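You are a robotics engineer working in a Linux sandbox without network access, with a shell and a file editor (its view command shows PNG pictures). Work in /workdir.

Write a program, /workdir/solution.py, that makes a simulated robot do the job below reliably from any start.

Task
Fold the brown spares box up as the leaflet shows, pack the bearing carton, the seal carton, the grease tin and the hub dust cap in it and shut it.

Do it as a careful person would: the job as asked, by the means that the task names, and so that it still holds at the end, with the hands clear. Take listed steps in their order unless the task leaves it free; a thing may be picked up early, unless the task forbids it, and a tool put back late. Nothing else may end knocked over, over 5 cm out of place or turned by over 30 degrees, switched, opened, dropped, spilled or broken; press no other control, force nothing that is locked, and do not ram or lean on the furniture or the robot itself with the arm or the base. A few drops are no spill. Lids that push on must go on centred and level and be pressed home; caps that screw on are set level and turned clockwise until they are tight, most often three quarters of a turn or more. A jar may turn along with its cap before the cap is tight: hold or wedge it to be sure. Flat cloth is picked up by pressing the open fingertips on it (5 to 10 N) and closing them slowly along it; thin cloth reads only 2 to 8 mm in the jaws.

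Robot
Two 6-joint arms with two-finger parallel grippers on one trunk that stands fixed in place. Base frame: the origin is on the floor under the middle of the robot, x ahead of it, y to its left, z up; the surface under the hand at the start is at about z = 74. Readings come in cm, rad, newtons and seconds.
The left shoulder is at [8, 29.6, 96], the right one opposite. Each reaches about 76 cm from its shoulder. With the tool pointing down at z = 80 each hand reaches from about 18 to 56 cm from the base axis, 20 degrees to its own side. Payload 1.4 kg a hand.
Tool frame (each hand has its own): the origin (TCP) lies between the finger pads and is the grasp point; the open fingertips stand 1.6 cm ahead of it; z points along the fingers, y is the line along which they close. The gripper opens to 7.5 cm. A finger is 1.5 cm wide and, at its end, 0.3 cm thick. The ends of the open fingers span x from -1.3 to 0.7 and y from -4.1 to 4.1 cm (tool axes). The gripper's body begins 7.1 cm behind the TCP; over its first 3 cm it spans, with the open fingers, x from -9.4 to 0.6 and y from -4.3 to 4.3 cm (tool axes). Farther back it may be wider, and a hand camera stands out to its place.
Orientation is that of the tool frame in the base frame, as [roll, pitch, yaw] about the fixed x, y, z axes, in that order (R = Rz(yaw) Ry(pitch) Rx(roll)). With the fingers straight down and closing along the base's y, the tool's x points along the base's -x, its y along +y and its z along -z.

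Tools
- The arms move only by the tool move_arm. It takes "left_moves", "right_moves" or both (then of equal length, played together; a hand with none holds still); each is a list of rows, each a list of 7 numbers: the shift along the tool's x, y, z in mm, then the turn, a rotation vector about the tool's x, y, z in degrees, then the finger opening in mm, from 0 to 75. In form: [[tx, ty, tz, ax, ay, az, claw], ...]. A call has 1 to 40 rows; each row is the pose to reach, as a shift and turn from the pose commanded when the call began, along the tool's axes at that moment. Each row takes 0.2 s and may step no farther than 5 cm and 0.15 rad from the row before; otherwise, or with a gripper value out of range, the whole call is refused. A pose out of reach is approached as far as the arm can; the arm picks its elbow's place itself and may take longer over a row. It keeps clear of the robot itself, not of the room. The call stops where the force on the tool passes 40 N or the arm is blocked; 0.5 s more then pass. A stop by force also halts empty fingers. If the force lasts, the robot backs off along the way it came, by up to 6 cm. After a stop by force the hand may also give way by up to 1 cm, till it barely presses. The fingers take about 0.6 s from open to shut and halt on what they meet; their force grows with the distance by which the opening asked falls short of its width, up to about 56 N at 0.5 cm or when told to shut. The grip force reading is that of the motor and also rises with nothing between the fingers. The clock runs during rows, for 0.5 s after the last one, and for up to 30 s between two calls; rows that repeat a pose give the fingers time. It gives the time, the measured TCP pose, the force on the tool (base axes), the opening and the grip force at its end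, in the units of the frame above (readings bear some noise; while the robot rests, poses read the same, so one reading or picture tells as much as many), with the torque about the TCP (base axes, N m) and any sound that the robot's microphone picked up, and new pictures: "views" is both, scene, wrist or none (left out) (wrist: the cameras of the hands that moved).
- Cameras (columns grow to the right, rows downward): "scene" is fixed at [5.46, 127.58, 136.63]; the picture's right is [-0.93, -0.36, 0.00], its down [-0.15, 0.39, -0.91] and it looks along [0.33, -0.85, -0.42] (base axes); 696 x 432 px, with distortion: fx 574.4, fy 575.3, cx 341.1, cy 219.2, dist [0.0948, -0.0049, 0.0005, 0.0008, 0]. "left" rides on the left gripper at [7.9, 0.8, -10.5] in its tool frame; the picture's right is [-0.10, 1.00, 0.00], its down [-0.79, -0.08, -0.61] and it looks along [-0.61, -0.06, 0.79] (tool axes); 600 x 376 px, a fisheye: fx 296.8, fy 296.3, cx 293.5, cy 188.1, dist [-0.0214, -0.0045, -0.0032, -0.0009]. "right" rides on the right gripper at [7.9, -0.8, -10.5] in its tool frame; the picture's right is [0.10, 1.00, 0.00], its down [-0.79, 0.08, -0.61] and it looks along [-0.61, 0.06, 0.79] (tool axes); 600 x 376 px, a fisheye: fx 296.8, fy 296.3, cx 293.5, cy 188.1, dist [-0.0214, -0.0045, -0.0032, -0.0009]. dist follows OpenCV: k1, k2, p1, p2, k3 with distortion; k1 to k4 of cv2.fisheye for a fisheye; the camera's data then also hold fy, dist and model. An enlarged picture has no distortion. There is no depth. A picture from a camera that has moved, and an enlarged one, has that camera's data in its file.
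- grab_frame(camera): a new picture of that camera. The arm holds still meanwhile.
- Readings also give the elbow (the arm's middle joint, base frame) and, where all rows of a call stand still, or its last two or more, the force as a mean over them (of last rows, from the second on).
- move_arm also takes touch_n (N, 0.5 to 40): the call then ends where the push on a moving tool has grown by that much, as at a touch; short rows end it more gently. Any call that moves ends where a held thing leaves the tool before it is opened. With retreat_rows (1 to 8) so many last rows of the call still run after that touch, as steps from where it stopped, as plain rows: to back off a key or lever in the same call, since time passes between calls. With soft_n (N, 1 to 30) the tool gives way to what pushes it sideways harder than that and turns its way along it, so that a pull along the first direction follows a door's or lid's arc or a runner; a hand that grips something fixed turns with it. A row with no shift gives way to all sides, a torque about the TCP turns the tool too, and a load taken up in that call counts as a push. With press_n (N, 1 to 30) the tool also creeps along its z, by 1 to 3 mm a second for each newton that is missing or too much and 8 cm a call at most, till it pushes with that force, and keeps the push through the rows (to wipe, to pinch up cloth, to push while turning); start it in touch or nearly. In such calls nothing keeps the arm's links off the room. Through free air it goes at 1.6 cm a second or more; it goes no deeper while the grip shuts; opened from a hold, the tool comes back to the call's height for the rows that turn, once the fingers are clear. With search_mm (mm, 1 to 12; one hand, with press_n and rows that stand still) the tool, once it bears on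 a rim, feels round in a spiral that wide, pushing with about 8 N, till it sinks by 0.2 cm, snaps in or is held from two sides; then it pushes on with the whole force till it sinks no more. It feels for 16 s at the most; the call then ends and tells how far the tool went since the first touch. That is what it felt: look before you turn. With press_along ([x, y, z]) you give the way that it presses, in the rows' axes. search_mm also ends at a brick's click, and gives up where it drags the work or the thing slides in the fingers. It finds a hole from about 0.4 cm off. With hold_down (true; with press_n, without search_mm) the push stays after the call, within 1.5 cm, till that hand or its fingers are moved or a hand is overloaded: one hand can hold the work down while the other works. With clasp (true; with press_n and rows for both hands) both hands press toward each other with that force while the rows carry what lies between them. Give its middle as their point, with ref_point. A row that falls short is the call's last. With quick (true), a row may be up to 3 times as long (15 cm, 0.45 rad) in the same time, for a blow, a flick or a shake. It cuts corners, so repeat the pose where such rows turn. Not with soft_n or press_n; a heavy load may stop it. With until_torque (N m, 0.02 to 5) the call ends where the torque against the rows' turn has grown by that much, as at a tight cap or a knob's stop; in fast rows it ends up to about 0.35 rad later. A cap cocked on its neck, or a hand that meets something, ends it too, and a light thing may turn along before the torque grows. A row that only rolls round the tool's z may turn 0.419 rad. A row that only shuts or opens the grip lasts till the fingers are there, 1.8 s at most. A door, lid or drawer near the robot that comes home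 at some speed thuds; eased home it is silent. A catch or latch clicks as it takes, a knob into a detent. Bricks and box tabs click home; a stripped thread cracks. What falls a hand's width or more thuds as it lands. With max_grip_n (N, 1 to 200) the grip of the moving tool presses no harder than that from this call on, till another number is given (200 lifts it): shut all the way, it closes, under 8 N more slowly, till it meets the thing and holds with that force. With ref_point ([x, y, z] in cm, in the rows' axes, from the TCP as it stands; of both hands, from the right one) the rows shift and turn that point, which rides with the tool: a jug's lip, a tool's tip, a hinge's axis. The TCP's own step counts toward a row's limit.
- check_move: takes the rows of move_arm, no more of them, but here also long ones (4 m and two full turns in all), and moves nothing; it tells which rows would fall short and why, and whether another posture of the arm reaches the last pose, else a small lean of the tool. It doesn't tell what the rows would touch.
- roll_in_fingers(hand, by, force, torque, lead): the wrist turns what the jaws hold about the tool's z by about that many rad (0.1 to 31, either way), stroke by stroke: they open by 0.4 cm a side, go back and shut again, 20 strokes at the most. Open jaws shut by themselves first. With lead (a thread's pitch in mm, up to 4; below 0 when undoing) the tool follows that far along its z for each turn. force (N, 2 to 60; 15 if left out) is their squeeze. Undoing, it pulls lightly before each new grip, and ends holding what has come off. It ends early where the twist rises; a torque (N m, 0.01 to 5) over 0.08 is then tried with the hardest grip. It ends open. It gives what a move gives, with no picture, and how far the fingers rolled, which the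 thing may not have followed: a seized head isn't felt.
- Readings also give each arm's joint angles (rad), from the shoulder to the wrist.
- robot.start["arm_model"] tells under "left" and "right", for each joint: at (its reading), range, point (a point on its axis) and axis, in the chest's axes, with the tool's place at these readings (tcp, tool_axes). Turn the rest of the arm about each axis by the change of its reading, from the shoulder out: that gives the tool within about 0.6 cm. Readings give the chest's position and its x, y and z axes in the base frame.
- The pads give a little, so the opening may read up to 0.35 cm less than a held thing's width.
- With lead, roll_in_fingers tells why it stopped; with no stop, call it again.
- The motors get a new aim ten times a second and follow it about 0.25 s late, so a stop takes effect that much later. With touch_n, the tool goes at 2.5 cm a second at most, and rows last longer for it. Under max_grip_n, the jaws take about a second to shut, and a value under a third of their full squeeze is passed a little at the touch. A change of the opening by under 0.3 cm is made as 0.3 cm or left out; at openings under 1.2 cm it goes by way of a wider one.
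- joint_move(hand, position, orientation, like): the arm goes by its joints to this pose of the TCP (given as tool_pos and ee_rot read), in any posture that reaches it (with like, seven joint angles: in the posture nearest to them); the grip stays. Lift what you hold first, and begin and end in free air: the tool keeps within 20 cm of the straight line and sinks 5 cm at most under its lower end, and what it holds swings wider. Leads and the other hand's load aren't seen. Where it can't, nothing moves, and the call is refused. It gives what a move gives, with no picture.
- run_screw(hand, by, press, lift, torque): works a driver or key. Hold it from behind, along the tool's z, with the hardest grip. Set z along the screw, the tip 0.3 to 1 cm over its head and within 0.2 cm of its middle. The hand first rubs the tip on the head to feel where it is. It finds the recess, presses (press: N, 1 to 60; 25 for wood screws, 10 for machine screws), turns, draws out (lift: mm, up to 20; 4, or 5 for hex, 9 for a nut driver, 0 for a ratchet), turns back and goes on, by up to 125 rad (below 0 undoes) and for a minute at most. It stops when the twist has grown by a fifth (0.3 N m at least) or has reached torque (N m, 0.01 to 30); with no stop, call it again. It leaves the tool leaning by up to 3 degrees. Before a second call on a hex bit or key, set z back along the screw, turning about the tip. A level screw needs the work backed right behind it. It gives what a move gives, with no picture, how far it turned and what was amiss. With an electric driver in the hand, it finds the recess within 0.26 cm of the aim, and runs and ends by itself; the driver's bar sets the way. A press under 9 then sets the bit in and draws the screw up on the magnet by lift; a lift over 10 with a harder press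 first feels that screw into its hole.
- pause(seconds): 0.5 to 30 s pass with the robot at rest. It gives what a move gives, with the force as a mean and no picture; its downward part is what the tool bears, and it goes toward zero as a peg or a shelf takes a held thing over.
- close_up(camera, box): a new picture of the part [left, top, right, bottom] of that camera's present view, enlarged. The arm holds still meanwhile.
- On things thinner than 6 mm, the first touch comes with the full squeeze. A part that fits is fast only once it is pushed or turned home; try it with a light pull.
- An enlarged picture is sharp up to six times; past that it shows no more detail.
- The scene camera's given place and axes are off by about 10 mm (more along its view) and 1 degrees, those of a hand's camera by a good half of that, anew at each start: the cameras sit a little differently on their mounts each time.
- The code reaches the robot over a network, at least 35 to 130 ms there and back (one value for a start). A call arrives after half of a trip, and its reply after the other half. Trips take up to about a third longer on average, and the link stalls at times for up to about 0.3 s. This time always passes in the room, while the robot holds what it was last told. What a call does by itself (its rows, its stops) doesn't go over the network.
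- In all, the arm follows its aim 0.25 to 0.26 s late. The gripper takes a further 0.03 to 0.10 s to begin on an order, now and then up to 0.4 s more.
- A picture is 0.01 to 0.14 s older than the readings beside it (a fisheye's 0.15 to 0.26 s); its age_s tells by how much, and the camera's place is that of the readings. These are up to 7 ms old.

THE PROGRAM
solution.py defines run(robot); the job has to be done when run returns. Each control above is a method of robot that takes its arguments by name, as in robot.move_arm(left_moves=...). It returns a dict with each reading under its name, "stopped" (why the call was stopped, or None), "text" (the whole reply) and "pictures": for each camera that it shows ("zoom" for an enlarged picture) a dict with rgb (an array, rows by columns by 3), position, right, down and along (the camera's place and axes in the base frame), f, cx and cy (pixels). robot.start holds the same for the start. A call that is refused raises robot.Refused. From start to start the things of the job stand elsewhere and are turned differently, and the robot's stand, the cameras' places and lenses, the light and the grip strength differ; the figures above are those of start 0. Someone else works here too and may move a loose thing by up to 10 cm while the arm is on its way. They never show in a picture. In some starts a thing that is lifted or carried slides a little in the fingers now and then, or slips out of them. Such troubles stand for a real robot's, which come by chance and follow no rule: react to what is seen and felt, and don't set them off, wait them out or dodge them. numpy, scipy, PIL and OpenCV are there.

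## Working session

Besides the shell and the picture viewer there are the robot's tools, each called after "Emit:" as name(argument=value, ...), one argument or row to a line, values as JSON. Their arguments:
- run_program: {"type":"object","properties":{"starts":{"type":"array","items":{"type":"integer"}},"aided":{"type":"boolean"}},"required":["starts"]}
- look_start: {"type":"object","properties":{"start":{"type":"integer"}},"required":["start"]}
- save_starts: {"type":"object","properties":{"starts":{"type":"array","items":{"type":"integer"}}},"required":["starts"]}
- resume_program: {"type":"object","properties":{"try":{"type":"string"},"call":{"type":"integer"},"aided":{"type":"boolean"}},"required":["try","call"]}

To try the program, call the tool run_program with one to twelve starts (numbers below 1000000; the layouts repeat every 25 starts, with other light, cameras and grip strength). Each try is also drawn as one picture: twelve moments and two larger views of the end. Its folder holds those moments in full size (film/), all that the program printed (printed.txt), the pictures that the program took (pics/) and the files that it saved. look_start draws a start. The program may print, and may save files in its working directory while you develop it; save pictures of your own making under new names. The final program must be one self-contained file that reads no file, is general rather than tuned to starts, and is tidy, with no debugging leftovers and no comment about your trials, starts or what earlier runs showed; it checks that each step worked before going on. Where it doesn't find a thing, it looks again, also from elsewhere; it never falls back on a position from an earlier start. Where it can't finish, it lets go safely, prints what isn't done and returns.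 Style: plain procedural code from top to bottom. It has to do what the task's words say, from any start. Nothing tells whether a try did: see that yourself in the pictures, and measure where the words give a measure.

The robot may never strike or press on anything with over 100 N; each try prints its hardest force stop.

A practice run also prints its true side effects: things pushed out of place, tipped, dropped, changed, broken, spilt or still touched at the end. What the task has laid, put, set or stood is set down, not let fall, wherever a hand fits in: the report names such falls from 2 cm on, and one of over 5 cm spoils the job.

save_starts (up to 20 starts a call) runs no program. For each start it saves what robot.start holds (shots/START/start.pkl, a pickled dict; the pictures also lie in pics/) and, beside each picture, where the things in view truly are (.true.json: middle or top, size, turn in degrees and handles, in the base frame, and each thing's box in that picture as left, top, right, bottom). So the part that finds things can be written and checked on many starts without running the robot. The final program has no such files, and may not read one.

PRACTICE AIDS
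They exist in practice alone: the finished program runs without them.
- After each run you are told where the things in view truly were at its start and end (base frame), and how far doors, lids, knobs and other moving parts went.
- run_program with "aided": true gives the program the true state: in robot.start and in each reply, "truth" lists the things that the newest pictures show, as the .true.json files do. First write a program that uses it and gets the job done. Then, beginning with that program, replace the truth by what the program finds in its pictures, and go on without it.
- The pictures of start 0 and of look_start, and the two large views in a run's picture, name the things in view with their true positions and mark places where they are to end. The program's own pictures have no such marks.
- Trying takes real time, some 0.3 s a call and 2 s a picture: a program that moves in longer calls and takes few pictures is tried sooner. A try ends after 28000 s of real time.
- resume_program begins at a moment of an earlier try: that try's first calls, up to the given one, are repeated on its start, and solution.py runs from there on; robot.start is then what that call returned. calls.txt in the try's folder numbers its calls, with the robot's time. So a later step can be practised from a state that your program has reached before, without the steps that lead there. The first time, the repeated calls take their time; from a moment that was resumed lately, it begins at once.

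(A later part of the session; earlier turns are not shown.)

View /tmp/montage.png

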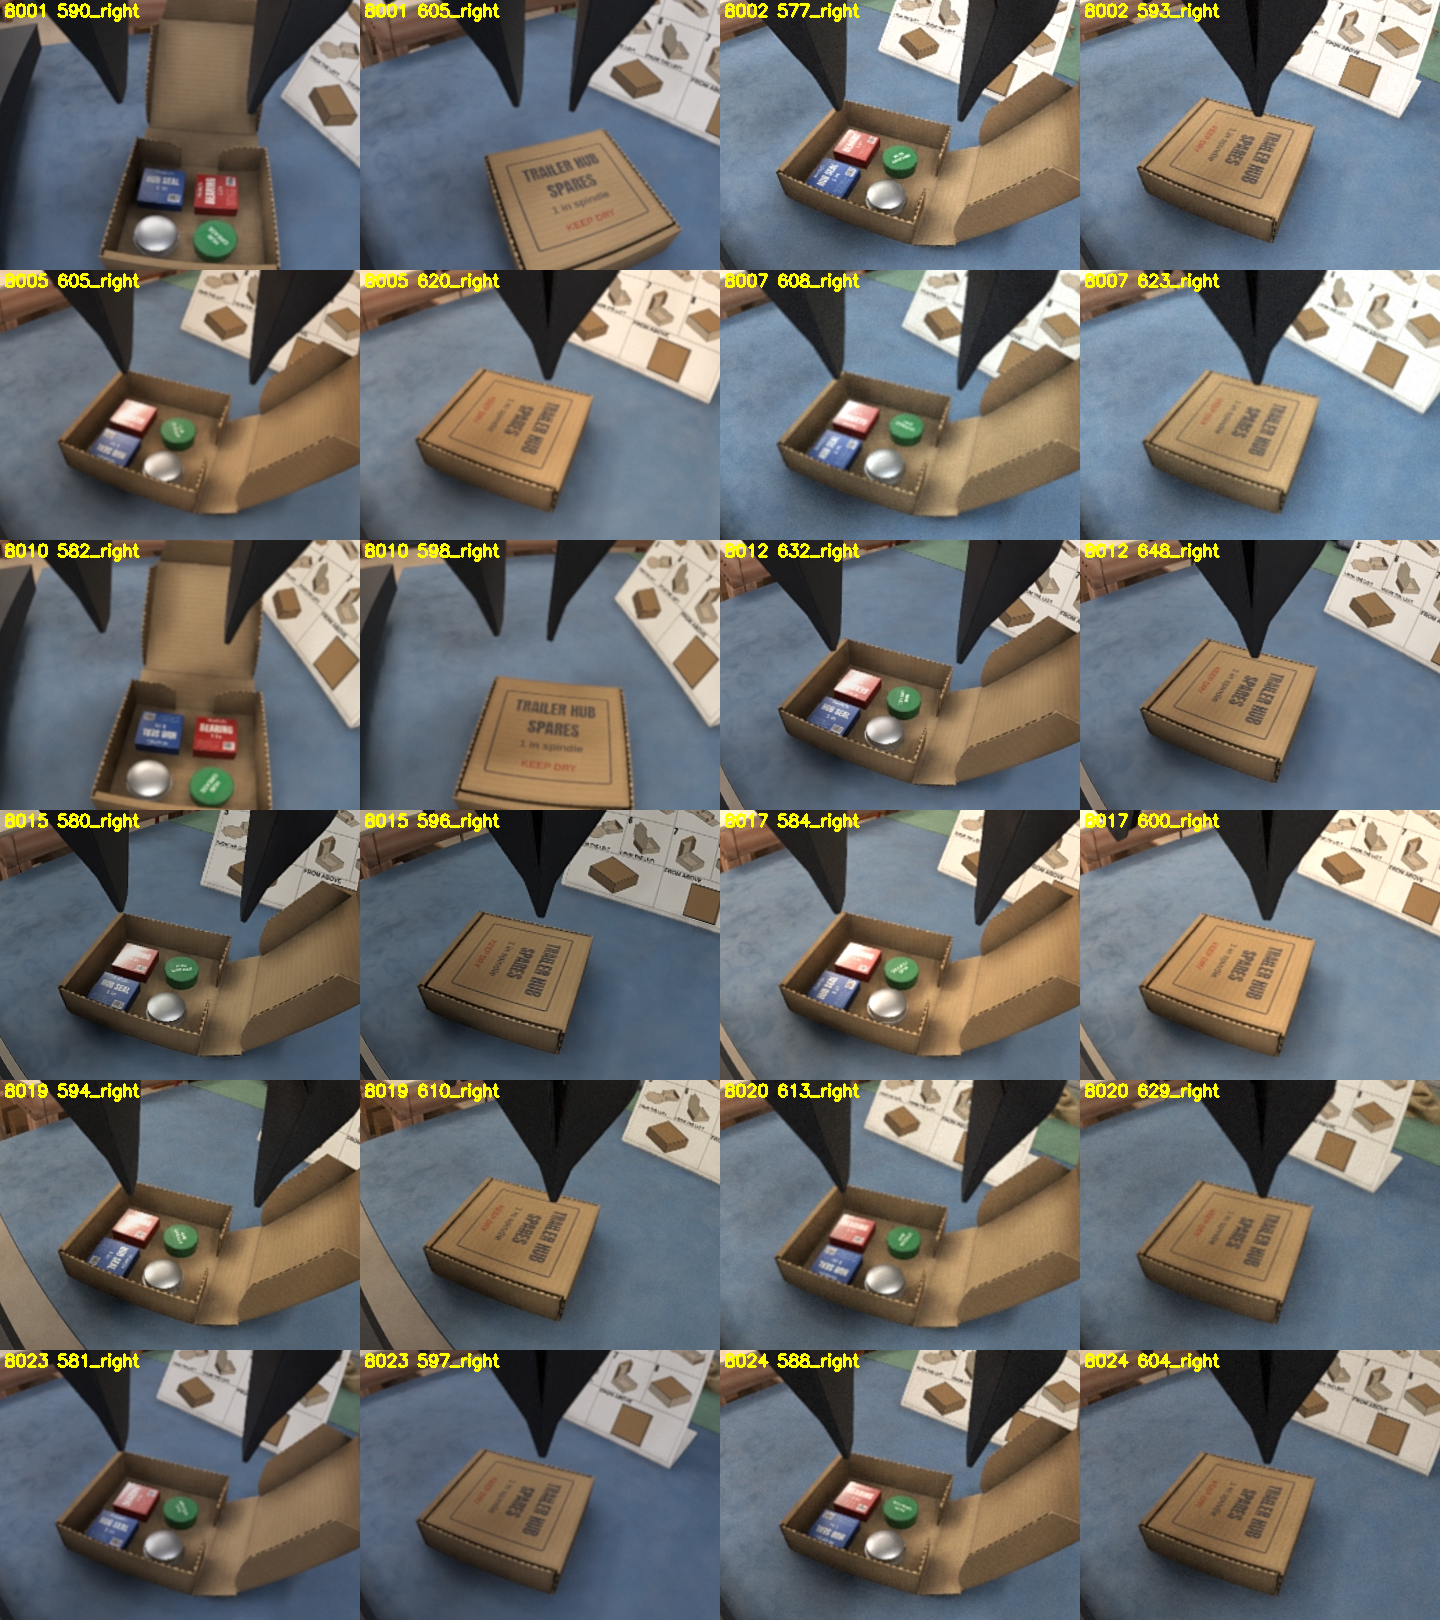

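```bash
cd /workdir && cat dev/montage.py; cat dev/L; ls runs | tail -30
```

```text
# the last wrist pictures of the open box and of the shut box, per run
import sys,glob,os,cv2,numpy as np
tiles=[]
for run in sorted(glob.glob(f'/workdir/runs/{sys.argv[1]}_start*')):
    pics=sorted(glob.glob(run+'/pics/*_left.png')+glob.glob(run+'/pics/*_right.png'))
    row=[]
    for f in (pics[int(sys.argv[2])],pics[-1]):
        im=cv2.imread(f)[0:270,120:480]; im=cv2.rotate(im,cv2.ROTATE_180)
        cv2.putText(im,os.path.basename(run)[9:]+' '+os.path.basename(f)[:-4],(4,16),0,0.55,(0,255,255),2); row.append(im)
    tiles.append(np.hstack(row))
tiles+=[0*tiles[0]]*(-len(tiles)%2)
cv2.imwrite('/tmp/montage.png',np.vstack([np.hstack(tiles[i:i+2]) for i in range(0,len(tiles),2)]))
#!/usr/bin/env python3
# dev/L run first last : calls of a run
import sys,glob,pickle,numpy as np
sys.path.insert(0,'/workdir/dev')
from sol import *
d=pickle.load(open(glob.glob(f'/workdir/runs/{sys.argv[1]}*')[0]+'/log.pkl','rb'))
g=lambda v,n=1:' '.join(f'{x:.{n}f}' for x in v)
for e in d['log']:
    if int(sys.argv[2])<=e['n']<=int(sys.argv[3]) and 'time_s' in e['r'] and e['name']!='grab_frame':
        r=e['r']; F=inverse(on_table(*e['box']['place'])@np.diag([e['box']['mirror'],1,1,1])) if len(sys.argv)<5 else np.eye(4)
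        for h in HANDS:
            m=e['args'].get(h+'_moves')
            if m or e['args'].get('hand')==h:
                T,A=F@e['tool'][h],F@e['aim'][h]
                print(e['n'],f"t{r['time_s']:.0f}",h[0],len(m or []),'tip',g(carry(T,1.6*Z)),'aim',g(carry(A,1.6*Z)),'rot',g(np.degrees(turn_vector(T[:3,:3]@A[:3,:3].T)),0),'F',g(F[:3,:3]@r[h+'_wrist_force'],0),'o',r[h+'_opening'],'q',g(np.delete(r[h+'_joint angles'],2),2),(r['stopped'] or '')[:60])
075_start7016
075_start7018
075_start7020
075_start7021
075_start7023
076_start7002
077_start7002
078_start0
078_start1
078_start2
079_start1
079_start15
079_start2
079_start20
080_start1
080_start15
080_start2
080_start20
081_start8001
081_start8002
081_start8005
081_start8007
081_start8010
081_start8012
081_start8015
081_start8017
081_start8019
081_start8020
081_start8023
081_start8024
```

Emit:
run_program(
  starts=[8000,8003,8004,8006,8008,8009,8011,8013,8014,8016,8018,8021],
)

```text
start 8000: the program ran to its end; ended at 1365 s after 551 calls; force stops 0; side effects: none; picture: runs/082_start8000/film.png
truly, at the start (base frame, cm): brown spares box middle [43.2, 15.9, 74.1], turned 174.0 degrees; bearing carton middle [41.0, 52.7, 75.0], turned -101.0 degrees; brown spares box inside top [43.1, 15.7, 74.3], turned 174.0 degrees; seal carton middle [52.1, 57.4, 74.9], turned -134.0 degrees; grease tin middle [68.9, -26.5, 75.1], turned -9.0 degrees; hub dust cap middle [63.1, -16.3, 75.1], turned 166.0 degrees; brown spares box right lid wing middle [30.6, -6.5, 74.1], turned to 0.0 degrees (shut 90.0, open 0.0); brown spares box right back ear middle [30.8, 5.3, 74.1], turned to 0.0 degrees (shut 90.0, open 0.0); brown spares box lid middle [40.9, -7.1, 74.1], turned to 0.0 degrees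 (shut 90.0, open 0.0); brown spares box back wall middle [42.0, 4.1, 74.1], turned to -0.0 degrees (shut 90.0, open 0.0); brown spares box lid flap middle [39.8, -17.9, 74.1], turned to 0.0 degrees (shut 90.0, open 0.0); brown spares box right side middle [31.9, 17.0, 74.1], turned to 0.0 degrees (shut 90.0, open 0.0); brown spares box left lid wing middle [51.1, -8.5, 74.1], turned to 0.0 degrees (shut 90.0, open 0.0); brown spares box left back ear middle [53.2, 3.1, 74.1], turned to 0.0 degrees (shut 90.0, open 0.0); brown spares box right front ear middle [33.1, 28.7, 74.1], turned to -0.0 degrees (shut 90.0, open 0.0); brown spares box inner wall middle [44.9, 33.6, 74.1], turned to -0.0 degrees (shut 90.0, open 0.0)
truly, at the end (base frame, cm): brown spares box middle [39.9, 2.6, 74.1], turned -157.0 degrees; bearing carton middle [41.1, 7.8, 75.3], turned 111.0 degrees; seal carton middle [34.6, 5.2, 75.2], turned 113.0 degrees; brown spares box wall top middle [36.4, 10.8, 79.5], turned to 87.1 degrees (shut 90.0, open 0.0); brown spares box front wall middle [36.3, 11.1, 76.8], turned to 89.5 degrees (shut 90.0, open 0.0); brown spares box left front ear middle [41.7, 13.0, 76.8], turned to 89.6 degrees (shut 90.0, open 0.0); brown spares box inner wall middle [36.6, 10.4, 76.9], turned to 92.3 degrees (shut 90.0, open 0.0); brown spares box lid flap middle [36.7, 10.0, 77.3], turned to 87.6 degrees (shut 90.0, open 0.0); brown spares box right back ear middle [38.0, -7.7, 76.8], turned to 90.0 degrees (shut 90.0, open 0.0); brown spares box back wall middle [43.5, -5.9, 76.8], turned to 88.0 degrees (shut 90.0, open 0.0); brown spares box lid middle [40.1, 2.0, 79.5], turned to 92.0 degrees (shut 90.0, open 0.0); brown spares box left lid wing middle [47.5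, 5.5, 77.4], turned to 92.6 degrees (shut 90.0, open 0.0); brown spares box left side middle [47.9, 6.0, 76.8], turned to 89.3 degrees (shut 90.0, open 0.0); brown spares box right lid wing middle [32.5, -0.9, 77.4], turned to 91.0 degrees (shut 90.0, open 0.0); brown spares box right side middle [31.9, -0.7, 76.8], turned to 89.3 degrees (shut 90.0, open 0.0)
truly, parts that move: brown spares box right lid wing turns from 90 (shut) to 0 (open) degrees: 0 at the start, 0 to 155.1 on the way, 91 at the end; brown spares box right back ear turns from 90 (shut) to 0 (open) degrees: 0 at the start, -30.1 to 161 on the way, 90 at the end; brown spares box lid turns from 90 (shut) to 0 (open) degrees: 0 at the start, -1.4 to 92 on the way, 92 at the end; brown spares box back wall turns from 90 (shut) to 0 (open) degrees: -0 at the start, -1.7 to 90.6 on the way, 88 at the end; brown spares box lid flap turns from 90 (shut) to 0 (open) degrees: 0 at the start, -16 to 108.2 on the way, 87.6 at the end; brown spares box right side turns from 90 (shut) to 0 (open) degrees: 0 at the start, 0 to 148.7 on the way, 89.3 at the end; brown spares box left lid wing turns from 90 (shut) to 0 (open) degrees: 0 at the start, 0 to 157.8 on the way, 92.6 at the end; brown spares box left back ear turns from 90 (shut) to 0 (open) degrees: 0 at the start, -42.6 to 160 on the way, 90 at the end
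The box is folded, packed and shut.

start 8003: the program ran to its end; ended at 1370 s after 543 calls; force stops 0; side effects: none; picture: runs/082_start8003/film.png
truly, at the start (base frame, cm): brown spares box middle [46.4, 9.8, 74.1], turned -175.0 degrees; bearing carton middle [48.3, 45.6, 75.0], turned 30.0 degrees; brown spares box inside top [46.4, 9.6, 74.3], turned -175.0 degrees; seal carton middle [29.9, 34.1, 74.9], turned -111.0 degrees; grease tin middle [45.9, -39.7, 75.1], turned 26.0 degrees; hub dust cap middle [33.6, -33.1, 75.1], turned -132.0 degrees; brown spares box right front ear middle [34.0, 20.4, 74.1], turned to -0.0 degrees (shut 90.0, open 0.0); brown spares box front wall middle [45.2, 21.6, 74.1], turned to -0.0 degrees (shut 90.0, open 0.0); brown spares box wall top middle [44.9, 24.5, 74.1], turned to -0.0 degrees (shut 90.0, open 0.0); brown spares box right back ear middle [36.2, -3.0, 74.1], turned to 0.0 degrees (shut 90.0, open 0.0); brown spares box right lid wing middle [38.4, -14.6, 74.1], turned to 0.0 degrees (shut 90.0, open 0.0); brown spares box right side middle [35.1, 8.7, 74.1], turned to 0.0 degrees (shut 90.0, open 0.0); brown spares box inner wall middle [44.7, 27.5, 74.1], turned to -0.0 degrees (shut 90.0, open 0.0); brown spares box lid middle [48.6, -13.2, 74.1], turned to 0.0 degrees (shut 90.0, open 0.0); brown spares box back wall middle [47.5, -2.0, 74.1], turned to -0.0 degrees (shut 90.0, open 0.0); brown spares box left front ear middle [56.5, 22.6, 74.1], turned to -0.0 degrees (shut 90.0, open 0.0)
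truly, at the end (base frame, cm): brown spares box middle [37.4, 3.1, 74.1], turned -155.0 degrees; bearing carton middle [38.2, 8.1, 75.3], turned -70.0 degrees; brown spares box inside top [37.5, 2.9, 74.3], turned -155.0 degrees; brown spares box wall top middle [33.7, 11.1, 79.5], turned to 87.3 degrees (shut 90.0, open 0.0); brown spares box left front ear middle [38.9, 13.5, 76.8], turned to 89.6 degrees (shut 90.0, open 0.0); brown spares box front wall middle [33.5, 11.4, 76.8], turned to 89.5 degrees (shut 90.0, open 0.0); brown spares box inner wall middle [33.8, 10.7, 76.9], turned to 92.1 degrees (shut 90.0, open 0.0); brown spares box lid flap middle [34.0, 10.3, 77.3], turned to 87.6 degrees (shut 90.0, open 0.0); brown spares box right back ear middle [35.9, -7.4, 76.8], turned to 89.9 degrees (shut 90.0, open 0.0); brown spares box back wall middle [41.3, -5.3, 76.8], turned to 87.8 degrees (shut 90.0, open 0.0); brown spares box lid middle [37.7, 2.4, 79.5], turned to 92.0 degrees (shut 90.0, open 0.0); brown spares box left lid wing middle [44.9, 6.2, 77.4], turned to 91.0 degrees (shut 90.0, open 0.0); brown spares box left side middle [45.3, 6.7, 76.8], turned to 89.2 degrees (shut 90.0, open 0.0); brown spares box right lid wing middle [30.1, -0.7, 77.4], turned to 90.7 degrees (shut 90.0, open 0.0); brown spares box right side middle [29.5, -0.6, 76.8], turned to 89.2 degrees (shut 90.0, open 0.0)
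truly, parts that move: brown spares box right front ear turns from 90 (shut) to 0 (open) degrees: -0 at the start, -35.9 to 152.1 on the way, 89.6 at the end; brown spares box front wall turns from 90 (shut) to 0 (open) degrees: -0 at the start, -0.4 to 90.6 on the way, 89.5 at the end; brown spares box wall top turns from 90 (shut) to 0 (open) degrees: -0 at the start, -2.4 to 90 on the way, 87.3 at the end; brown spares box right back ear turns from 90 (shut) to 0 (open) degrees: 0 at the start, -36.3 to 162 on the way, 89.9 at the end; brown spares box right lid wing turns from 90 (shut) to 0 (open) degrees: 0 at the start, 0 to 154.5 on the way, 90.7 at the end; brown spares box right side turns from 90 (shut) to 0 (open) degrees: 0 at the start, 0 to 150.3 on the way, 89.2 at the end; brown spares box inner wall turns from 90 (shut) to 0 (open) degrees: -0 at the start, -0 to 129.8 on the way, 92.1 at the end; brown spares box lid turns from 90 (shut) to 0 (open) degrees: 0 at the start, -0.4 to 92 on the way, 92 at the end
The box is folded, packed and shut.

start 8004: the program ran to its end; ended at 1273 s after 513 calls; force stops 0; side effects: none; picture: runs/082_start8004/film.png
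truly, at the start (base frame, cm): brown spares box middle [51.7, -13.9, 74.1], turned 41.0 degrees; bearing carton middle [54.9, 41.8, 75.0], turned -15.0 degrees; brown spares box inside top [51.6, -13.8, 74.3], turned 41.0 degrees; seal carton middle [42.3, 23.2, 74.9], turned -16.0 degrees; grease tin middle [51.6, -50.5, 75.1], turned 145.0 degrees; hub dust cap middle [34.0, -32.0, 75.1], turned -75.0 degrees; brown spares box lid flap middle [29.3, 11.6, 74.1], turned to 0.0 degrees (shut 90.0, open 0.0); brown spares box lid middle [36.5, 3.5, 74.1], turned to 0.0 degrees (shut 90.0, open 0.0); brown spares box left side middle [43.2, -21.4, 74.1], turned to 0.0 degrees (shut 90.0, open 0.0); brown spares box right lid wing middle [43.9, 10.5, 74.1], turned to 0.0 degrees (shut 90.0, open 0.0); brown spares box left lid wing middle [28.5, -3.1, 74.1], turned to 0.0 degrees (shut 90.0, open 0.0); brown spares box left back ear middle [35.5, -12.5, 74.1], turned to 0.0 degrees (shut 90.0, open 0.0); brown spares box left front ear middle [51.0, -30.2, 74.1], turned to -0.0 degrees (shut 90.0, open 0.0); brown spares box back wall middle [43.9, -5.0, 74.1], turned to -0.0 degrees (shut 90.0, open 0.0); brown spares box right back ear middle [52.4, 2.4, 74.1], turned to 0.0 degrees (shut 90.0, open 0.0); brown spares box front wall middle [59.5, -22.8, 74.1], turned to -0.0 degrees (shut 90.0, open 0.0)
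truly, at the end (base frame, cm): brown spares box middle [39.5, -2.3, 74.1], turned -23.0 degrees; brown spares box wall top middle [36.1, -10.4, 79.5], turned to 88.6 degrees (shut 90.0, open 0.0); brown spares box front wall middle [36.0, -10.7, 76.8], turned to 89.5 degrees (shut 90.0, open 0.0); brown spares box right front ear middle [41.4, -12.6, 76.8], turned to 89.6 degrees (shut 90.0, open 0.0); brown spares box inner wall middle [36.3, -10.1, 76.9], turned to 90.9 degrees (shut 90.0, open 0.0); brown spares box lid flap middle [36.4, -9.7, 77.2], turned to 87.3 degrees (shut 90.0, open 0.0); brown spares box left back ear middle [37.7, 8.1, 76.8], turned to 89.8 degrees (shut 90.0, open 0.0); brown spares box back wall middle [43.1, 6.3, 76.8], turned to 87.8 degrees (shut 90.0, open 0.0); brown spares box left lid wing middle [32.1, 1.2, 77.4], turned to 90.1 degrees (shut 90.0, open 0.0); brown spares box lid middle [39.8, -1.6, 79.4], turned to 92.2 degrees (shut 90.0, open 0.0); brown spares box left side middle [31.5, 1.1, 76.8], turned to 89.3 degrees (shut 90.0, open 0.0); brown spares box right side middle [47.6, -5.6, 76.8], turned to 89.3 degrees (shut 90.0, open 0.0)
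truly, parts that move: brown spares box lid flap turns from 90 (shut) to 0 (open) degrees: 0 at the start, -15 to 107.3 on the way, 87.3 at the end; brown spares box lid turns from 90 (shut) to 0 (open) degrees: 0 at the start, -0.6 to 92.2 on the way, 92.2 at the end; brown spares box left side turns from 90 (shut) to 0 (open) degrees: 0 at the start, 0 to 150.6 on the way, 89.3 at the end; brown spares box right lid wing turns from 90 (shut) to 0 (open) degrees: 0 at the start, 0 to 156.5 on the way, 91.8 at the end; brown spares box left lid wing turns from 90 (shut) to 0 (open) degrees: 0 at the start, 0 to 153.1 on the way, 90.1 at the end; brown spares box left back ear turns from 90 (shut) to 0 (open) degrees: 0 at the start, -38.3 to 161.4 on the way, 89.8 at the end; brown spares box left front ear turns from 90 (shut) to 0 (open) degrees: -0 at the start, -37.9 to 152.2 on the way, 89.6 at the end; brown spares box back wall turns from 90 (shut) to 0 (open) degrees: -0 at the start, -1.3 to 90.5 on the way, 87.8 at the end
The box is folded, packed and shut.

start 8006: the program ran to its end; ended at 1340 s after 524 calls; force stops 0; side effects: none; picture: runs/082_start8006/film.png
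truly, at the start (base frame, cm): brown spares box middle [47.0, -9.5, 74.1], turned 6.0 degrees; bearing carton middle [27.1, 23.2, 75.0], turned 175.0 degrees; brown spares box inside top [47.0, -9.3, 74.3], turned 6.0 degrees; seal carton middle [71.0, 26.6, 74.9], turned -118.0 degrees; grease tin middle [44.8, -43.1, 75.1], turned -4.0 degrees; hub dust cap middle [30.3, -32.7, 75.1], turned -163.0 degrees; brown spares box left back ear middle [34.6, 1.1, 74.1], turned to 0.0 degrees (shut 90.0, open 0.0); brown spares box left front ear middle [37.0, -22.3, 74.1], turned to -0.0 degrees (shut 90.0, open 0.0); brown spares box left lid wing middle [34.5, 12.8, 74.1], turned to 0.0 degrees (shut 90.0, open 0.0); brown spares box left side middle [35.8, -10.6, 74.1], turned to 0.0 degrees (shut 90.0, open 0.0); brown spares box front wall middle [48.2, -21.3, 74.1], turned to -0.0 degrees (shut 90.0, open 0.0); brown spares box wall top middle [48.5, -24.2, 74.1], turned to -0.0 degrees (shut 90.0, open 0.0); brown spares box inner wall middle [48.8, -27.2, 74.1], turned to -0.0 degrees (shut 90.0, open 0.0); brown spares box back wall middle [45.9, 2.3, 74.1], turned to -0.0 degrees (shut 90.0, open 0.0); brown spares box lid middle [44.7, 13.5, 74.1], turned to 0.0 degrees (shut 90.0, open 0.0); brown spares box lid flap middle [43.7, 24.3, 74.1], turned to 0.0 degrees (shut 90.0, open 0.0)
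truly, at the end (base frame, cm): brown spares box middle [38.6, -1.9, 74.1], turned -26.0 degrees; brown spares box wall top middle [34.8, -9.9, 79.5], turned to 89.9 degrees (shut 90.0, open 0.0); brown spares box front wall middle [34.6, -10.2, 76.8], turned to 89.5 degrees (shut 90.0, open 0.0); brown spares box inner wall middle [34.9, -9.5, 76.8], turned to 89.7 degrees (shut 90.0, open 0.0); brown spares box lid flap middle [35.1, -9.1, 77.2], turned to 86.8 degrees (shut 90.0, open 0.0); brown spares box left back ear middle [37.2, 8.6, 76.8], turned to 89.4 degrees (shut 90.0, open 0.0); brown spares box back wall middle [42.6, 6.5, 76.8], turned to 87.6 degrees (shut 90.0, open 0.0); brown spares box left lid wing middle [31.4, 2.0, 77.3], turned to 90.7 degrees (shut 90.0, open 0.0); brown spares box left side middle [30.8, 1.9, 76.8], turned to 89.3 degrees (shut 90.0, open 0.0); brown spares box lid middle [38.9, -1.2, 79.4], turned to 92.5 degrees (shut 90.0, open 0.0); brown spares box right side middle [46.4, -5.6, 76.8], turned to 90.0 degrees (shut 90.0, open 0.0); brown spares box right lid wing middle [46.1, -5.1, 77.3], turned to 91.2 degrees (shut 90.0, open 0.0)
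truly, parts that move: brown spares box left back ear turns from 90 (shut) to 0 (open) degrees: 0 at the start, -34.5 to 161.9 on the way, 89.4 at the end; brown spares box left front ear turns from 90 (shut) to 0 (open) degrees: -0 at the start, -34 to 152 on the way, 89.6 at the end; brown spares box left lid wing turns from 90 (shut) to 0 (open) degrees: 0 at the start, 0 to 154.1 on the way, 90.7 at the end; brown spares box left side turns from 90 (shut) to 0 (open) degrees: 0 at the start, 0 to 149.8 on the way, 89.3 at the end; brown spares box front wall turns from 90 (shut) to 0 (open) degrees: -0 at the start, -0.3 to 90.5 on the way, 89.5 at the end; brown spares box wall top turns from 90 (shut) to 0 (open) degrees: -0 at the start, -2 to 91.8 on the way, 89.9 at the end; brown spares box inner wall turns from 90 (shut) to 0 (open) degrees: -0 at the start, -0 to 128.2 on the way, 89.7 at the end; brown spares box back wall turns from 90 (shut) to 0 (open) degrees: -0 at the start, -0.8 to 90.6 on the way, 87.6 at the end
The box is folded, packed and shut.

start 8008: the program ran to its end; ended at 1329 s after 532 calls; force stops 0; side effects: none; picture: runs/082_start8008/film.png
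truly, at the start (base frame, cm): brown spares box middle [44.7, 5.0, 74.1], turned 176.0 degrees; bearing carton middle [57.9, 33.8, 75.0], turned -130.0 degrees; brown spares box inside top [44.7, 4.8, 74.3], turned 176.0 degrees; seal carton middle [35.3, 32.0, 74.9], turned -110.0 degrees; grease tin middle [41.4, -41.4, 75.1], turned 3.0 degrees; hub dust cap middle [50.4, -45.9, 75.1], turned -155.0 degrees; brown spares box right back ear middle [32.5, -5.9, 74.1], turned to 0.0 degrees (shut 90.0, open 0.0); brown spares box right lid wing middle [32.7, -17.7, 74.1], turned to 0.0 degrees (shut 90.0, open 0.0); brown spares box lid middle [43.0, -18.1, 74.1], turned to 0.0 degrees (shut 90.0, open 0.0); brown spares box back wall middle [43.8, -6.8, 74.1], turned to -0.0 degrees (shut 90.0, open 0.0); brown spares box right side middle [33.4, 5.8, 74.1], turned to 0.0 degrees (shut 90.0, open 0.0); brown spares box lid flap middle [42.2, -28.9, 74.1], turned to 0.0 degrees (shut 90.0, open 0.0); brown spares box left lid wing middle [53.2, -19.2, 74.1], turned to 0.0 degrees (shut 90.0, open 0.0); brown spares box left back ear middle [55.1, -7.6, 74.1], turned to 0.0 degrees (shut 90.0, open 0.0); brown spares box right front ear middle [34.3, 17.5, 74.1], turned to -0.0 degrees (shut 90.0, open 0.0); brown spares box left side middle [56.0, 4.1, 74.1], turned to 0.0 degrees (shut 90.0, open 0.0)
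truly, at the end (base frame, cm): brown spares box middle [37.7, 2.5, 74.1], turned -157.0 degrees; bearing carton middle [38.8, 7.3, 75.3], turned 113.0 degrees; brown spares box inside top [37.8, 2.3, 74.3], turned -157.0 degrees; brown spares box wall top middle [34.2, 10.6, 79.5], turned to 87.9 degrees (shut 90.0, open 0.0); brown spares box front wall middle [34.1, 10.9, 76.8], turned to 89.5 degrees (shut 90.0, open 0.0); brown spares box left front ear middle [39.5, 12.9, 76.8], turned to 89.6 degrees (shut 90.0, open 0.0); brown spares box inner wall middle [34.4, 10.3, 76.9], turned to 91.3 degrees (shut 90.0, open 0.0); brown spares box lid flap middle [34.5, 9.9, 77.2], turned to 87.8 degrees (shut 90.0, open 0.0); brown spares box right back ear middle [35.9, -7.8, 76.8], turned to 92.6 degrees (shut 90.0, open 0.0); brown spares box back wall middle [41.4, -6.0, 76.8], turned to 88.0 degrees (shut 90.0, open 0.0); brown spares box lid middle [38.0, 1.9, 79.4], turned to 92.0 degrees (shut 90.0, open 0.0); brown spares box right lid wing middle [30.4, -1.1, 77.4], turned to 90.3 degrees (shut 90.0, open 0.0); brown spares box right side middle [29.8, -1.0, 76.8], turned to 89.3 degrees (shut 90.0, open 0.0); brown spares box left lid wing middle [45.3, 5.4, 77.4], turned to 92.0 degrees (shut 90.0, open 0.0); brown spares box left side middle [45.7, 5.9, 76.8], turned to 89.9 degrees (shut 90.0, open 0.0)
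truly, parts that move: brown spares box right back ear turns from 90 (shut) to 0 (open) degrees: 0 at the start, -39.7 to 161.5 on the way, 92.6 at the end; brown spares box right lid wing turns from 90 (shut) to 0 (open) degrees: 0 at the start, 0 to 153.2 on the way, 90.3 at the end; brown spares box lid turns from 90 (shut) to 0 (open) degrees: 0 at the start, -1.8 to 92 on the way, 92 at the end; brown spares box back wall turns from 90 (shut) to 0 (open) degrees: -0 at the start, -1.2 to 90.6 on the way, 88 at the end; brown spares box right side turns from 90 (shut) to 0 (open) degrees: 0 at the start, 0 to 151.1 on the way, 89.3 at the end; brown spares box lid flap turns from 90 (shut) to 0 (open) degrees: 0 at the start, -14.2 to 115.1 on the way, 87.8 at the end; brown spares box left lid wing turns from 90 (shut) to 0 (open) degrees: 0 at the start, 0 to 156.5 on the way, 92 at the end; brown spares box left back ear turns from 90 (shut) to 0 (open) degrees: 0 at the start, -37.2 to 158.4 on the way, 92.7 at the end
The box is folded, packed and shut.

start 8009: the program ran to its end; ended at 1292 s after 523 calls; force stops 0; side effects: none; picture: runs/082_start8009/film.png
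truly, at the start (base frame, cm): brown spares box middle [51.1, 8.4, 74.1], turned 164.0 degrees; bearing carton middle [47.6, 41.2, 75.0], turned -164.0 degrees; brown spares box inside top [51.0, 8.2, 74.3], turned 164.0 degrees; seal carton middle [60.7, 32.2, 74.9], turned -169.0 degrees; grease tin middle [49.8, -37.4, 75.1], turned 71.0 degrees; hub dust cap middle [41.0, -33.6, 75.1], turned -92.0 degrees; brown spares box right lid wing middle [34.9, -11.5, 74.1], turned to 0.0 degrees (shut 90.0, open 0.0); brown spares box right back ear middle [37.0, 0.1, 74.1], turned to 0.0 degrees (shut 90.0, open 0.0); brown spares box lid middle [44.9, -13.9, 74.1], turned to 0.0 degrees (shut 90.0, open 0.0); brown spares box lid flap middle [41.9, -24.3, 74.1], turned to 0.0 degrees (shut 90.0, open 0.0); brown spares box back wall middle [47.9, -3.0, 74.1], turned to -0.0 degrees (shut 90.0, open 0.0); brown spares box left lid wing middle [54.7, -17.0, 74.1], turned to 0.0 degrees (shut 90.0, open 0.0); brown spares box right side middle [40.2, 11.4, 74.1], turned to 0.0 degrees (shut 90.0, open 0.0); brown spares box left back ear middle [58.8, -6.0, 74.1], turned to 0.0 degrees (shut 90.0, open 0.0); brown spares box right front ear middle [43.3, 22.7, 74.1], turned to -0.0 degrees (shut 90.0, open 0.0); brown spares box left side middle [62.0, 5.3, 74.1], turned to 0.0 degrees (shut 90.0, open 0.0)
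truly, at the end (base frame, cm): brown spares box middle [38.8, 1.6, 74.1], turned -158.0 degrees; seal carton middle [33.3, 4.2, 75.2], turned 113.0 degrees; brown spares box wall top middle [35.4, 9.8, 79.5], turned to 88.8 degrees (shut 90.0, open 0.0); brown spares box front wall middle [35.3, 10.1, 76.8], turned to 89.5 degrees (shut 90.0, open 0.0); brown spares box left front ear middle [40.7, 12.0, 76.8], turned to 89.6 degrees (shut 90.0, open 0.0); brown spares box inner wall middle [35.6, 9.5, 76.9], turned to 90.8 degrees (shut 90.0, open 0.0); brown spares box lid flap middle [35.7, 9.1, 77.3], turned to 87.0 degrees (shut 90.0, open 0.0); brown spares box right back ear middle [36.8, -8.7, 76.8], turned to 89.5 degrees (shut 90.0, open 0.0); brown spares box back wall middle [42.3, -7.0, 76.8], turned to 87.6 degrees (shut 90.0, open 0.0); brown spares box right lid wing middle [31.3, -1.8, 77.4], turned to 89.7 degrees (shut 90.0, open 0.0); brown spares box lid middle [39.0, 1.0, 79.5], turned to 92.3 degrees (shut 90.0, open 0.0); brown spares box right side middle [30.7, -1.6, 76.8], turned to 89.3 degrees (shut 90.0, open 0.0); brown spares box left lid wing middle [46.4, 4.4, 77.4], turned to 92.0 degrees (shut 90.0, open 0.0); brown spares box left side middle [46.8, 4.9, 76.8], turned to 90.0 degrees (shut 90.0, open 0.0)
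truly, parts that move: brown spares box right lid wing turns from 90 (shut) to 0 (open) degrees: 0 at the start, 0 to 152.3 on the way, 89.7 at the end; brown spares box right back ear turns from 90 (shut) to 0 (open) degrees: 0 at the start, -27.8 to 161.4 on the way, 89.5 at the end; brown spares box lid turns from 90 (shut) to 0 (open) degrees: 0 at the start, -1.5 to 92.3 on the way, 92.3 at the end; brown spares box lid flap turns from 90 (shut) to 0 (open) degrees: 0 at the start, -13.8 to 110.6 on the way, 87 at the end; brown spares box back wall turns from 90 (shut) to 0 (open) degrees: -0 at the start, -0.9 to 90.6 on the way, 87.6 at the end; brown spares box left lid wing turns from 90 (shut) to 0 (open) degrees: 0 at the start, 0 to 156.5 on the way, 92 at the end; brown spares box right side turns from 90 (shut) to 0 (open) degrees: 0 at the start, 0 to 147.8 on the way, 89.3 at the end; brown spares box left back ear turns from 90 (shut) to 0 (open) degrees: 0 at the start, -41.5 to 158.4 on the way, 89.5 at the end
The box is folded, packed and shut.

start 8011: the program ran to its end; ended at 1342 s after 542 calls; force stops 0; side effects: none; picture: runs/082_start8011/film.png
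truly, at the start (base frame, cm): brown spares box middle [48.0, 4.2, 74.1], turned -169.0 degrees; bearing carton middle [43.8, 33.5, 75.0], turned -70.0 degrees; brown spares box inside top [48.0, 4.1, 74.3], turned -169.0 degrees; seal carton middle [42.5, 44.7, 74.9], turned -166.0 degrees; grease tin middle [65.4, -38.0, 75.1], turned 100.0 degrees; hub dust cap middle [33.2, -23.0, 75.1], turned 152.0 degrees; brown spares box right front ear middle [34.6, 13.5, 74.1], turned to -0.0 degrees (shut 90.0, open 0.0); brown spares box wall top middle [45.0, 18.8, 74.1], turned to -0.0 degrees (shut 90.0, open 0.0); brown spares box front wall middle [45.6, 15.8, 74.1], turned to -0.0 degrees (shut 90.0, open 0.0); brown spares box inner wall middle [44.5, 21.6, 74.1], turned to -0.0 degrees (shut 90.0, open 0.0); brown spares box right side middle [36.9, 2.0, 74.1], turned to 0.0 degrees (shut 90.0, open 0.0); brown spares box left front ear middle [56.7, 18.0, 74.1], turned to -0.0 degrees (shut 90.0, open 0.0); brown spares box right back ear middle [39.3, -9.5, 74.1], turned to 0.0 degrees (shut 90.0, open 0.0); brown spares box left side middle [59.1, 6.5, 74.1], turned to 0.0 degrees (shut 90.0, open 0.0); brown spares box back wall middle [50.3, -7.3, 74.1], turned to -0.0 degrees (shut 90.0, open 0.0); brown spares box right lid wing middle [42.6, -20.8, 74.1], turned to 0.0 degrees (shut 90.0, open 0.0)
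truly, at the end (base frame, cm): brown spares box middle [39.8, 2.2, 74.1], turned -158.0 degrees; brown spares box inside top [39.8, 2.1, 74.3], turned -158.0 degrees; brown spares box wall top middle [36.4, 10.4, 79.5], turned to 87.6 degrees (shut 90.0, open 0.0); brown spares box front wall middle [36.2, 10.7, 76.8], turned to 89.5 degrees (shut 90.0, open 0.0); brown spares box left front ear middle [41.6, 12.6, 76.8], turned to 89.6 degrees (shut 90.0, open 0.0); brown spares box inner wall middle [36.5, 10.1, 76.9], turned to 91.7 degrees (shut 90.0, open 0.0); brown spares box lid flap middle [36.7, 9.7, 77.3], turned to 87.4 degrees (shut 90.0, open 0.0); brown spares box right back ear middle [37.8, -8.1, 76.8], turned to 89.5 degrees (shut 90.0, open 0.0); brown spares box back wall middle [43.3, -6.3, 76.8], turned to 87.6 degrees (shut 90.0, open 0.0); brown spares box right lid wing middle [32.3, -1.2, 77.4], turned to 90.0 degrees (shut 90.0, open 0.0); brown spares box lid middle [40.0, 1.6, 79.5], turned to 92.2 degrees (shut 90.0, open 0.0); brown spares box right side middle [31.7, -1.1, 76.8], turned to 89.3 degrees (shut 90.0, open 0.0); brown spares box left lid wing middle [47.4, 5.0, 77.4], turned to 92.0 degrees (shut 90.0, open 0.0); brown spares box left side middle [47.7, 5.5, 76.8], turned to 90.2 degrees (shut 90.0, open 0.0)
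truly, parts that move: brown spares box right front ear turns from 90 (shut) to 0 (open) degrees: -0 at the start, -29.8 to 152 on the way, 89.6 at the end; brown spares box wall top turns from 90 (shut) to 0 (open) degrees: -0 at the start, -2.4 to 89.5 on the way, 87.6 at the end; brown spares box front wall turns from 90 (shut) to 0 (open) degrees: -0 at the start, -0.4 to 90.6 on the way, 89.5 at the end; brown spares box inner wall turns from 90 (shut) to 0 (open) degrees: -0 at the start, -0 to 129.1 on the way, 91.7 at the end; brown spares box right side turns from 90 (shut) to 0 (open) degrees: 0 at the start, 0 to 148.8 on the way, 89.3 at the end; brown spares box left front ear turns from 90 (shut) to 0 (open) degrees: -0 at the start, -41.1 to 151.8 on the way, 89.6 at the end; brown spares box right back ear turns from 90 (shut) to 0 (open) degrees: 0 at the start, -30.2 to 161.4 on the way, 89.5 at the end; brown spares box left side turns from 90 (shut) to 0 (open) degrees: 0 at the start, 0 to 151.4 on the way, 90.2 at the end
The box is folded, packed and shut.

start 8013: the program ran to its end; ended at 1472 s after 602 calls; force stops 1, the hardest at 40 N; side effects: none; picture: runs/082_start8013/film.png
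truly, at the start (base frame, cm): brown spares box middle [37.8, -10.6, 74.1], turned -32.0 degrees; bearing carton middle [35.9, 19.7, 75.0], turned -155.0 degrees; brown spares box inside top [37.9, -10.5, 74.3], turned -32.0 degrees; seal carton middle [36.1, 29.4, 74.9], turned 132.0 degrees; grease tin middle [64.6, -38.7, 75.1], turned 145.0 degrees; hub dust cap middle [61.4, -56.7, 75.1], turned 11.0 degrees; brown spares box left back ear middle [34.4, 5.3, 74.1], turned to 0.0 degrees (shut 90.0, open 0.0); brown spares box left lid wing middle [41.4, 14.7, 74.1], turned to 0.0 degrees (shut 90.0, open 0.0); brown spares box left side middle [28.2, -4.7, 74.1], turned to 0.0 degrees (shut 90.0, open 0.0); brown spares box back wall middle [44.0, -0.6, 74.1], turned to -0.0 degrees (shut 90.0, open 0.0); brown spares box lid middle [50.0, 9.0, 74.1], turned to 0.0 degrees (shut 90.0, open 0.0); brown spares box left front ear middle [22.0, -14.7, 74.1], turned to -0.0 degrees (shut 90.0, open 0.0); brown spares box lid flap middle [55.7, 18.2, 74.1], turned to 0.0 degrees (shut 90.0, open 0.0); brown spares box right back ear middle [53.6, -6.6, 74.1], turned to 0.0 degrees (shut 90.0, open 0.0); brown spares box right lid wing middle [58.9, 3.9, 74.1], turned to 0.0 degrees (shut 90.0, open 0.0); brown spares box right side middle [47.4, -16.6, 74.1], turned to 0.0 degrees (shut 90.0, open 0.0)
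truly, at the end (base frame, cm): brown spares box middle [38.9, -2.2, 74.1], turned -24.0 degrees; brown spares box inside top [39.0, -2.1, 74.3], turned -24.0 degrees; brown spares box wall top middle [35.3, -10.3, 79.5], turned to 89.3 degrees (shut 90.0, open 0.0); brown spares box front wall middle [35.2, -10.6, 76.8], turned to 89.5 degrees (shut 90.0, open 0.0); brown spares box inner wall middle [35.5, -10.0, 76.8], turned to 90.2 degrees (shut 90.0, open 0.0); brown spares box lid flap middle [35.7, -9.6, 77.2], turned to 87.0 degrees (shut 90.0, open 0.0); brown spares box left back ear middle [37.2, 8.2, 76.8], turned to 89.4 degrees (shut 90.0, open 0.0); brown spares box back wall middle [42.7, 6.2, 76.8], turned to 87.7 degrees (shut 90.0, open 0.0); brown spares box left lid wing middle [31.6, 1.4, 77.4], turned to 90.4 degrees (shut 90.0, open 0.0); brown spares box left side middle [31.0, 1.3, 76.8], turned to 89.3 degrees (shut 90.0, open 0.0); brown spares box lid middle [39.2, -1.6, 79.4], turned to 92.3 degrees (shut 90.0, open 0.0); brown spares box right lid wing middle [46.5, -5.2, 77.4], turned to 91.9 degrees (shut 90.0, open 0.0); brown spares box right side middle [46.8, -5.7, 76.8], turned to 90.0 degrees (shut 90.0, open 0.0)
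truly, parts that move: brown spares box left back ear turns from 90 (shut) to 0 (open) degrees: 0 at the start, -33.3 to 161.5 on the way, 89.4 at the end; brown spares box left lid wing turns from 90 (shut) to 0 (open) degrees: 0 at the start, 0 to 153.8 on the way, 90.4 at the end; brown spares box left side turns from 90 (shut) to 0 (open) degrees: 0 at the start, 0 to 149.4 on the way, 89.3 at the end; brown spares box back wall turns from 90 (shut) to 0 (open) degrees: -0 at the start, -1.3 to 90.6 on the way, 87.7 at the end; brown spares box lid turns from 90 (shut) to 0 (open) degrees: 0 at the start, -0.7 to 92.3 on the way, 92.3 at the end; brown spares box left front ear turns from 90 (shut) to 0 (open) degrees: -0 at the start, -32.8 to 152 on the way, 89.6 at the end; brown spares box lid flap turns from 90 (shut) to 0 (open) degrees: 0 at the start, -15.8 to 110.8 on the way, 87 at the end; brown spares box right back ear turns from 90 (shut) to 0 (open) degrees: 0 at the start, -41.9 to 159.8 on the way, 89.5 at the end
Trying again: a move was cut short: stopped in row 6 (left hand): the force on the tool passed its limit at 40 N (the readings are from after the stop); the commanded pose is now the measured one.
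Trying again: the bearing carton slipped out of the fingers.
The box is folded, packed and shut.

start 8014: the program ran to its end; ended at 1295 s after 519 calls; force stops 0; side effects: none; picture: runs/082_start8014/film.png
truly, at the start (base frame, cm): brown spares box middle [49.3, 4.9, 74.1], turned -163.0 degrees; bearing carton middle [60.5, 36.4, 75.0], turned -17.0 degrees; brown spares box inside top [49.3, 4.7, 74.3], turned -163.0 degrees; seal carton middle [43.4, 43.4, 74.9], turned 151.0 degrees; grease tin middle [34.1, -12.6, 75.1], turned 62.0 degrees; hub dust cap middle [33.9, -22.9, 75.1], turned 167.0 degrees; brown spares box right back ear middle [41.9, -9.7, 74.1], turned to 0.0 degrees (shut 90.0, open 0.0); brown spares box right side middle [38.4, 1.6, 74.1], turned to 0.0 degrees (shut 90.0, open 0.0); brown spares box right lid wing middle [46.2, -20.6, 74.1], turned to 0.0 degrees (shut 90.0, open 0.0); brown spares box back wall middle [52.7, -6.5, 74.1], turned to -0.0 degrees (shut 90.0, open 0.0); brown spares box right front ear middle [35.0, 12.8, 74.1], turned to -0.0 degrees (shut 90.0, open 0.0); brown spares box lid middle [56.0, -17.3, 74.1], turned to 0.0 degrees (shut 90.0, open 0.0); brown spares box front wall middle [45.8, 16.2, 74.1], turned to -0.0 degrees (shut 90.0, open 0.0); brown spares box wall top middle [45.0, 19.0, 74.1], turned to -0.0 degrees (shut 90.0, open 0.0); brown spares box left back ear middle [63.5, -3.1, 74.1], turned to 0.0 degrees (shut 90.0, open 0.0); brown spares box inner wall middle [44.1, 21.9, 74.1], turned to -0.0 degrees (shut 90.0, open 0.0)
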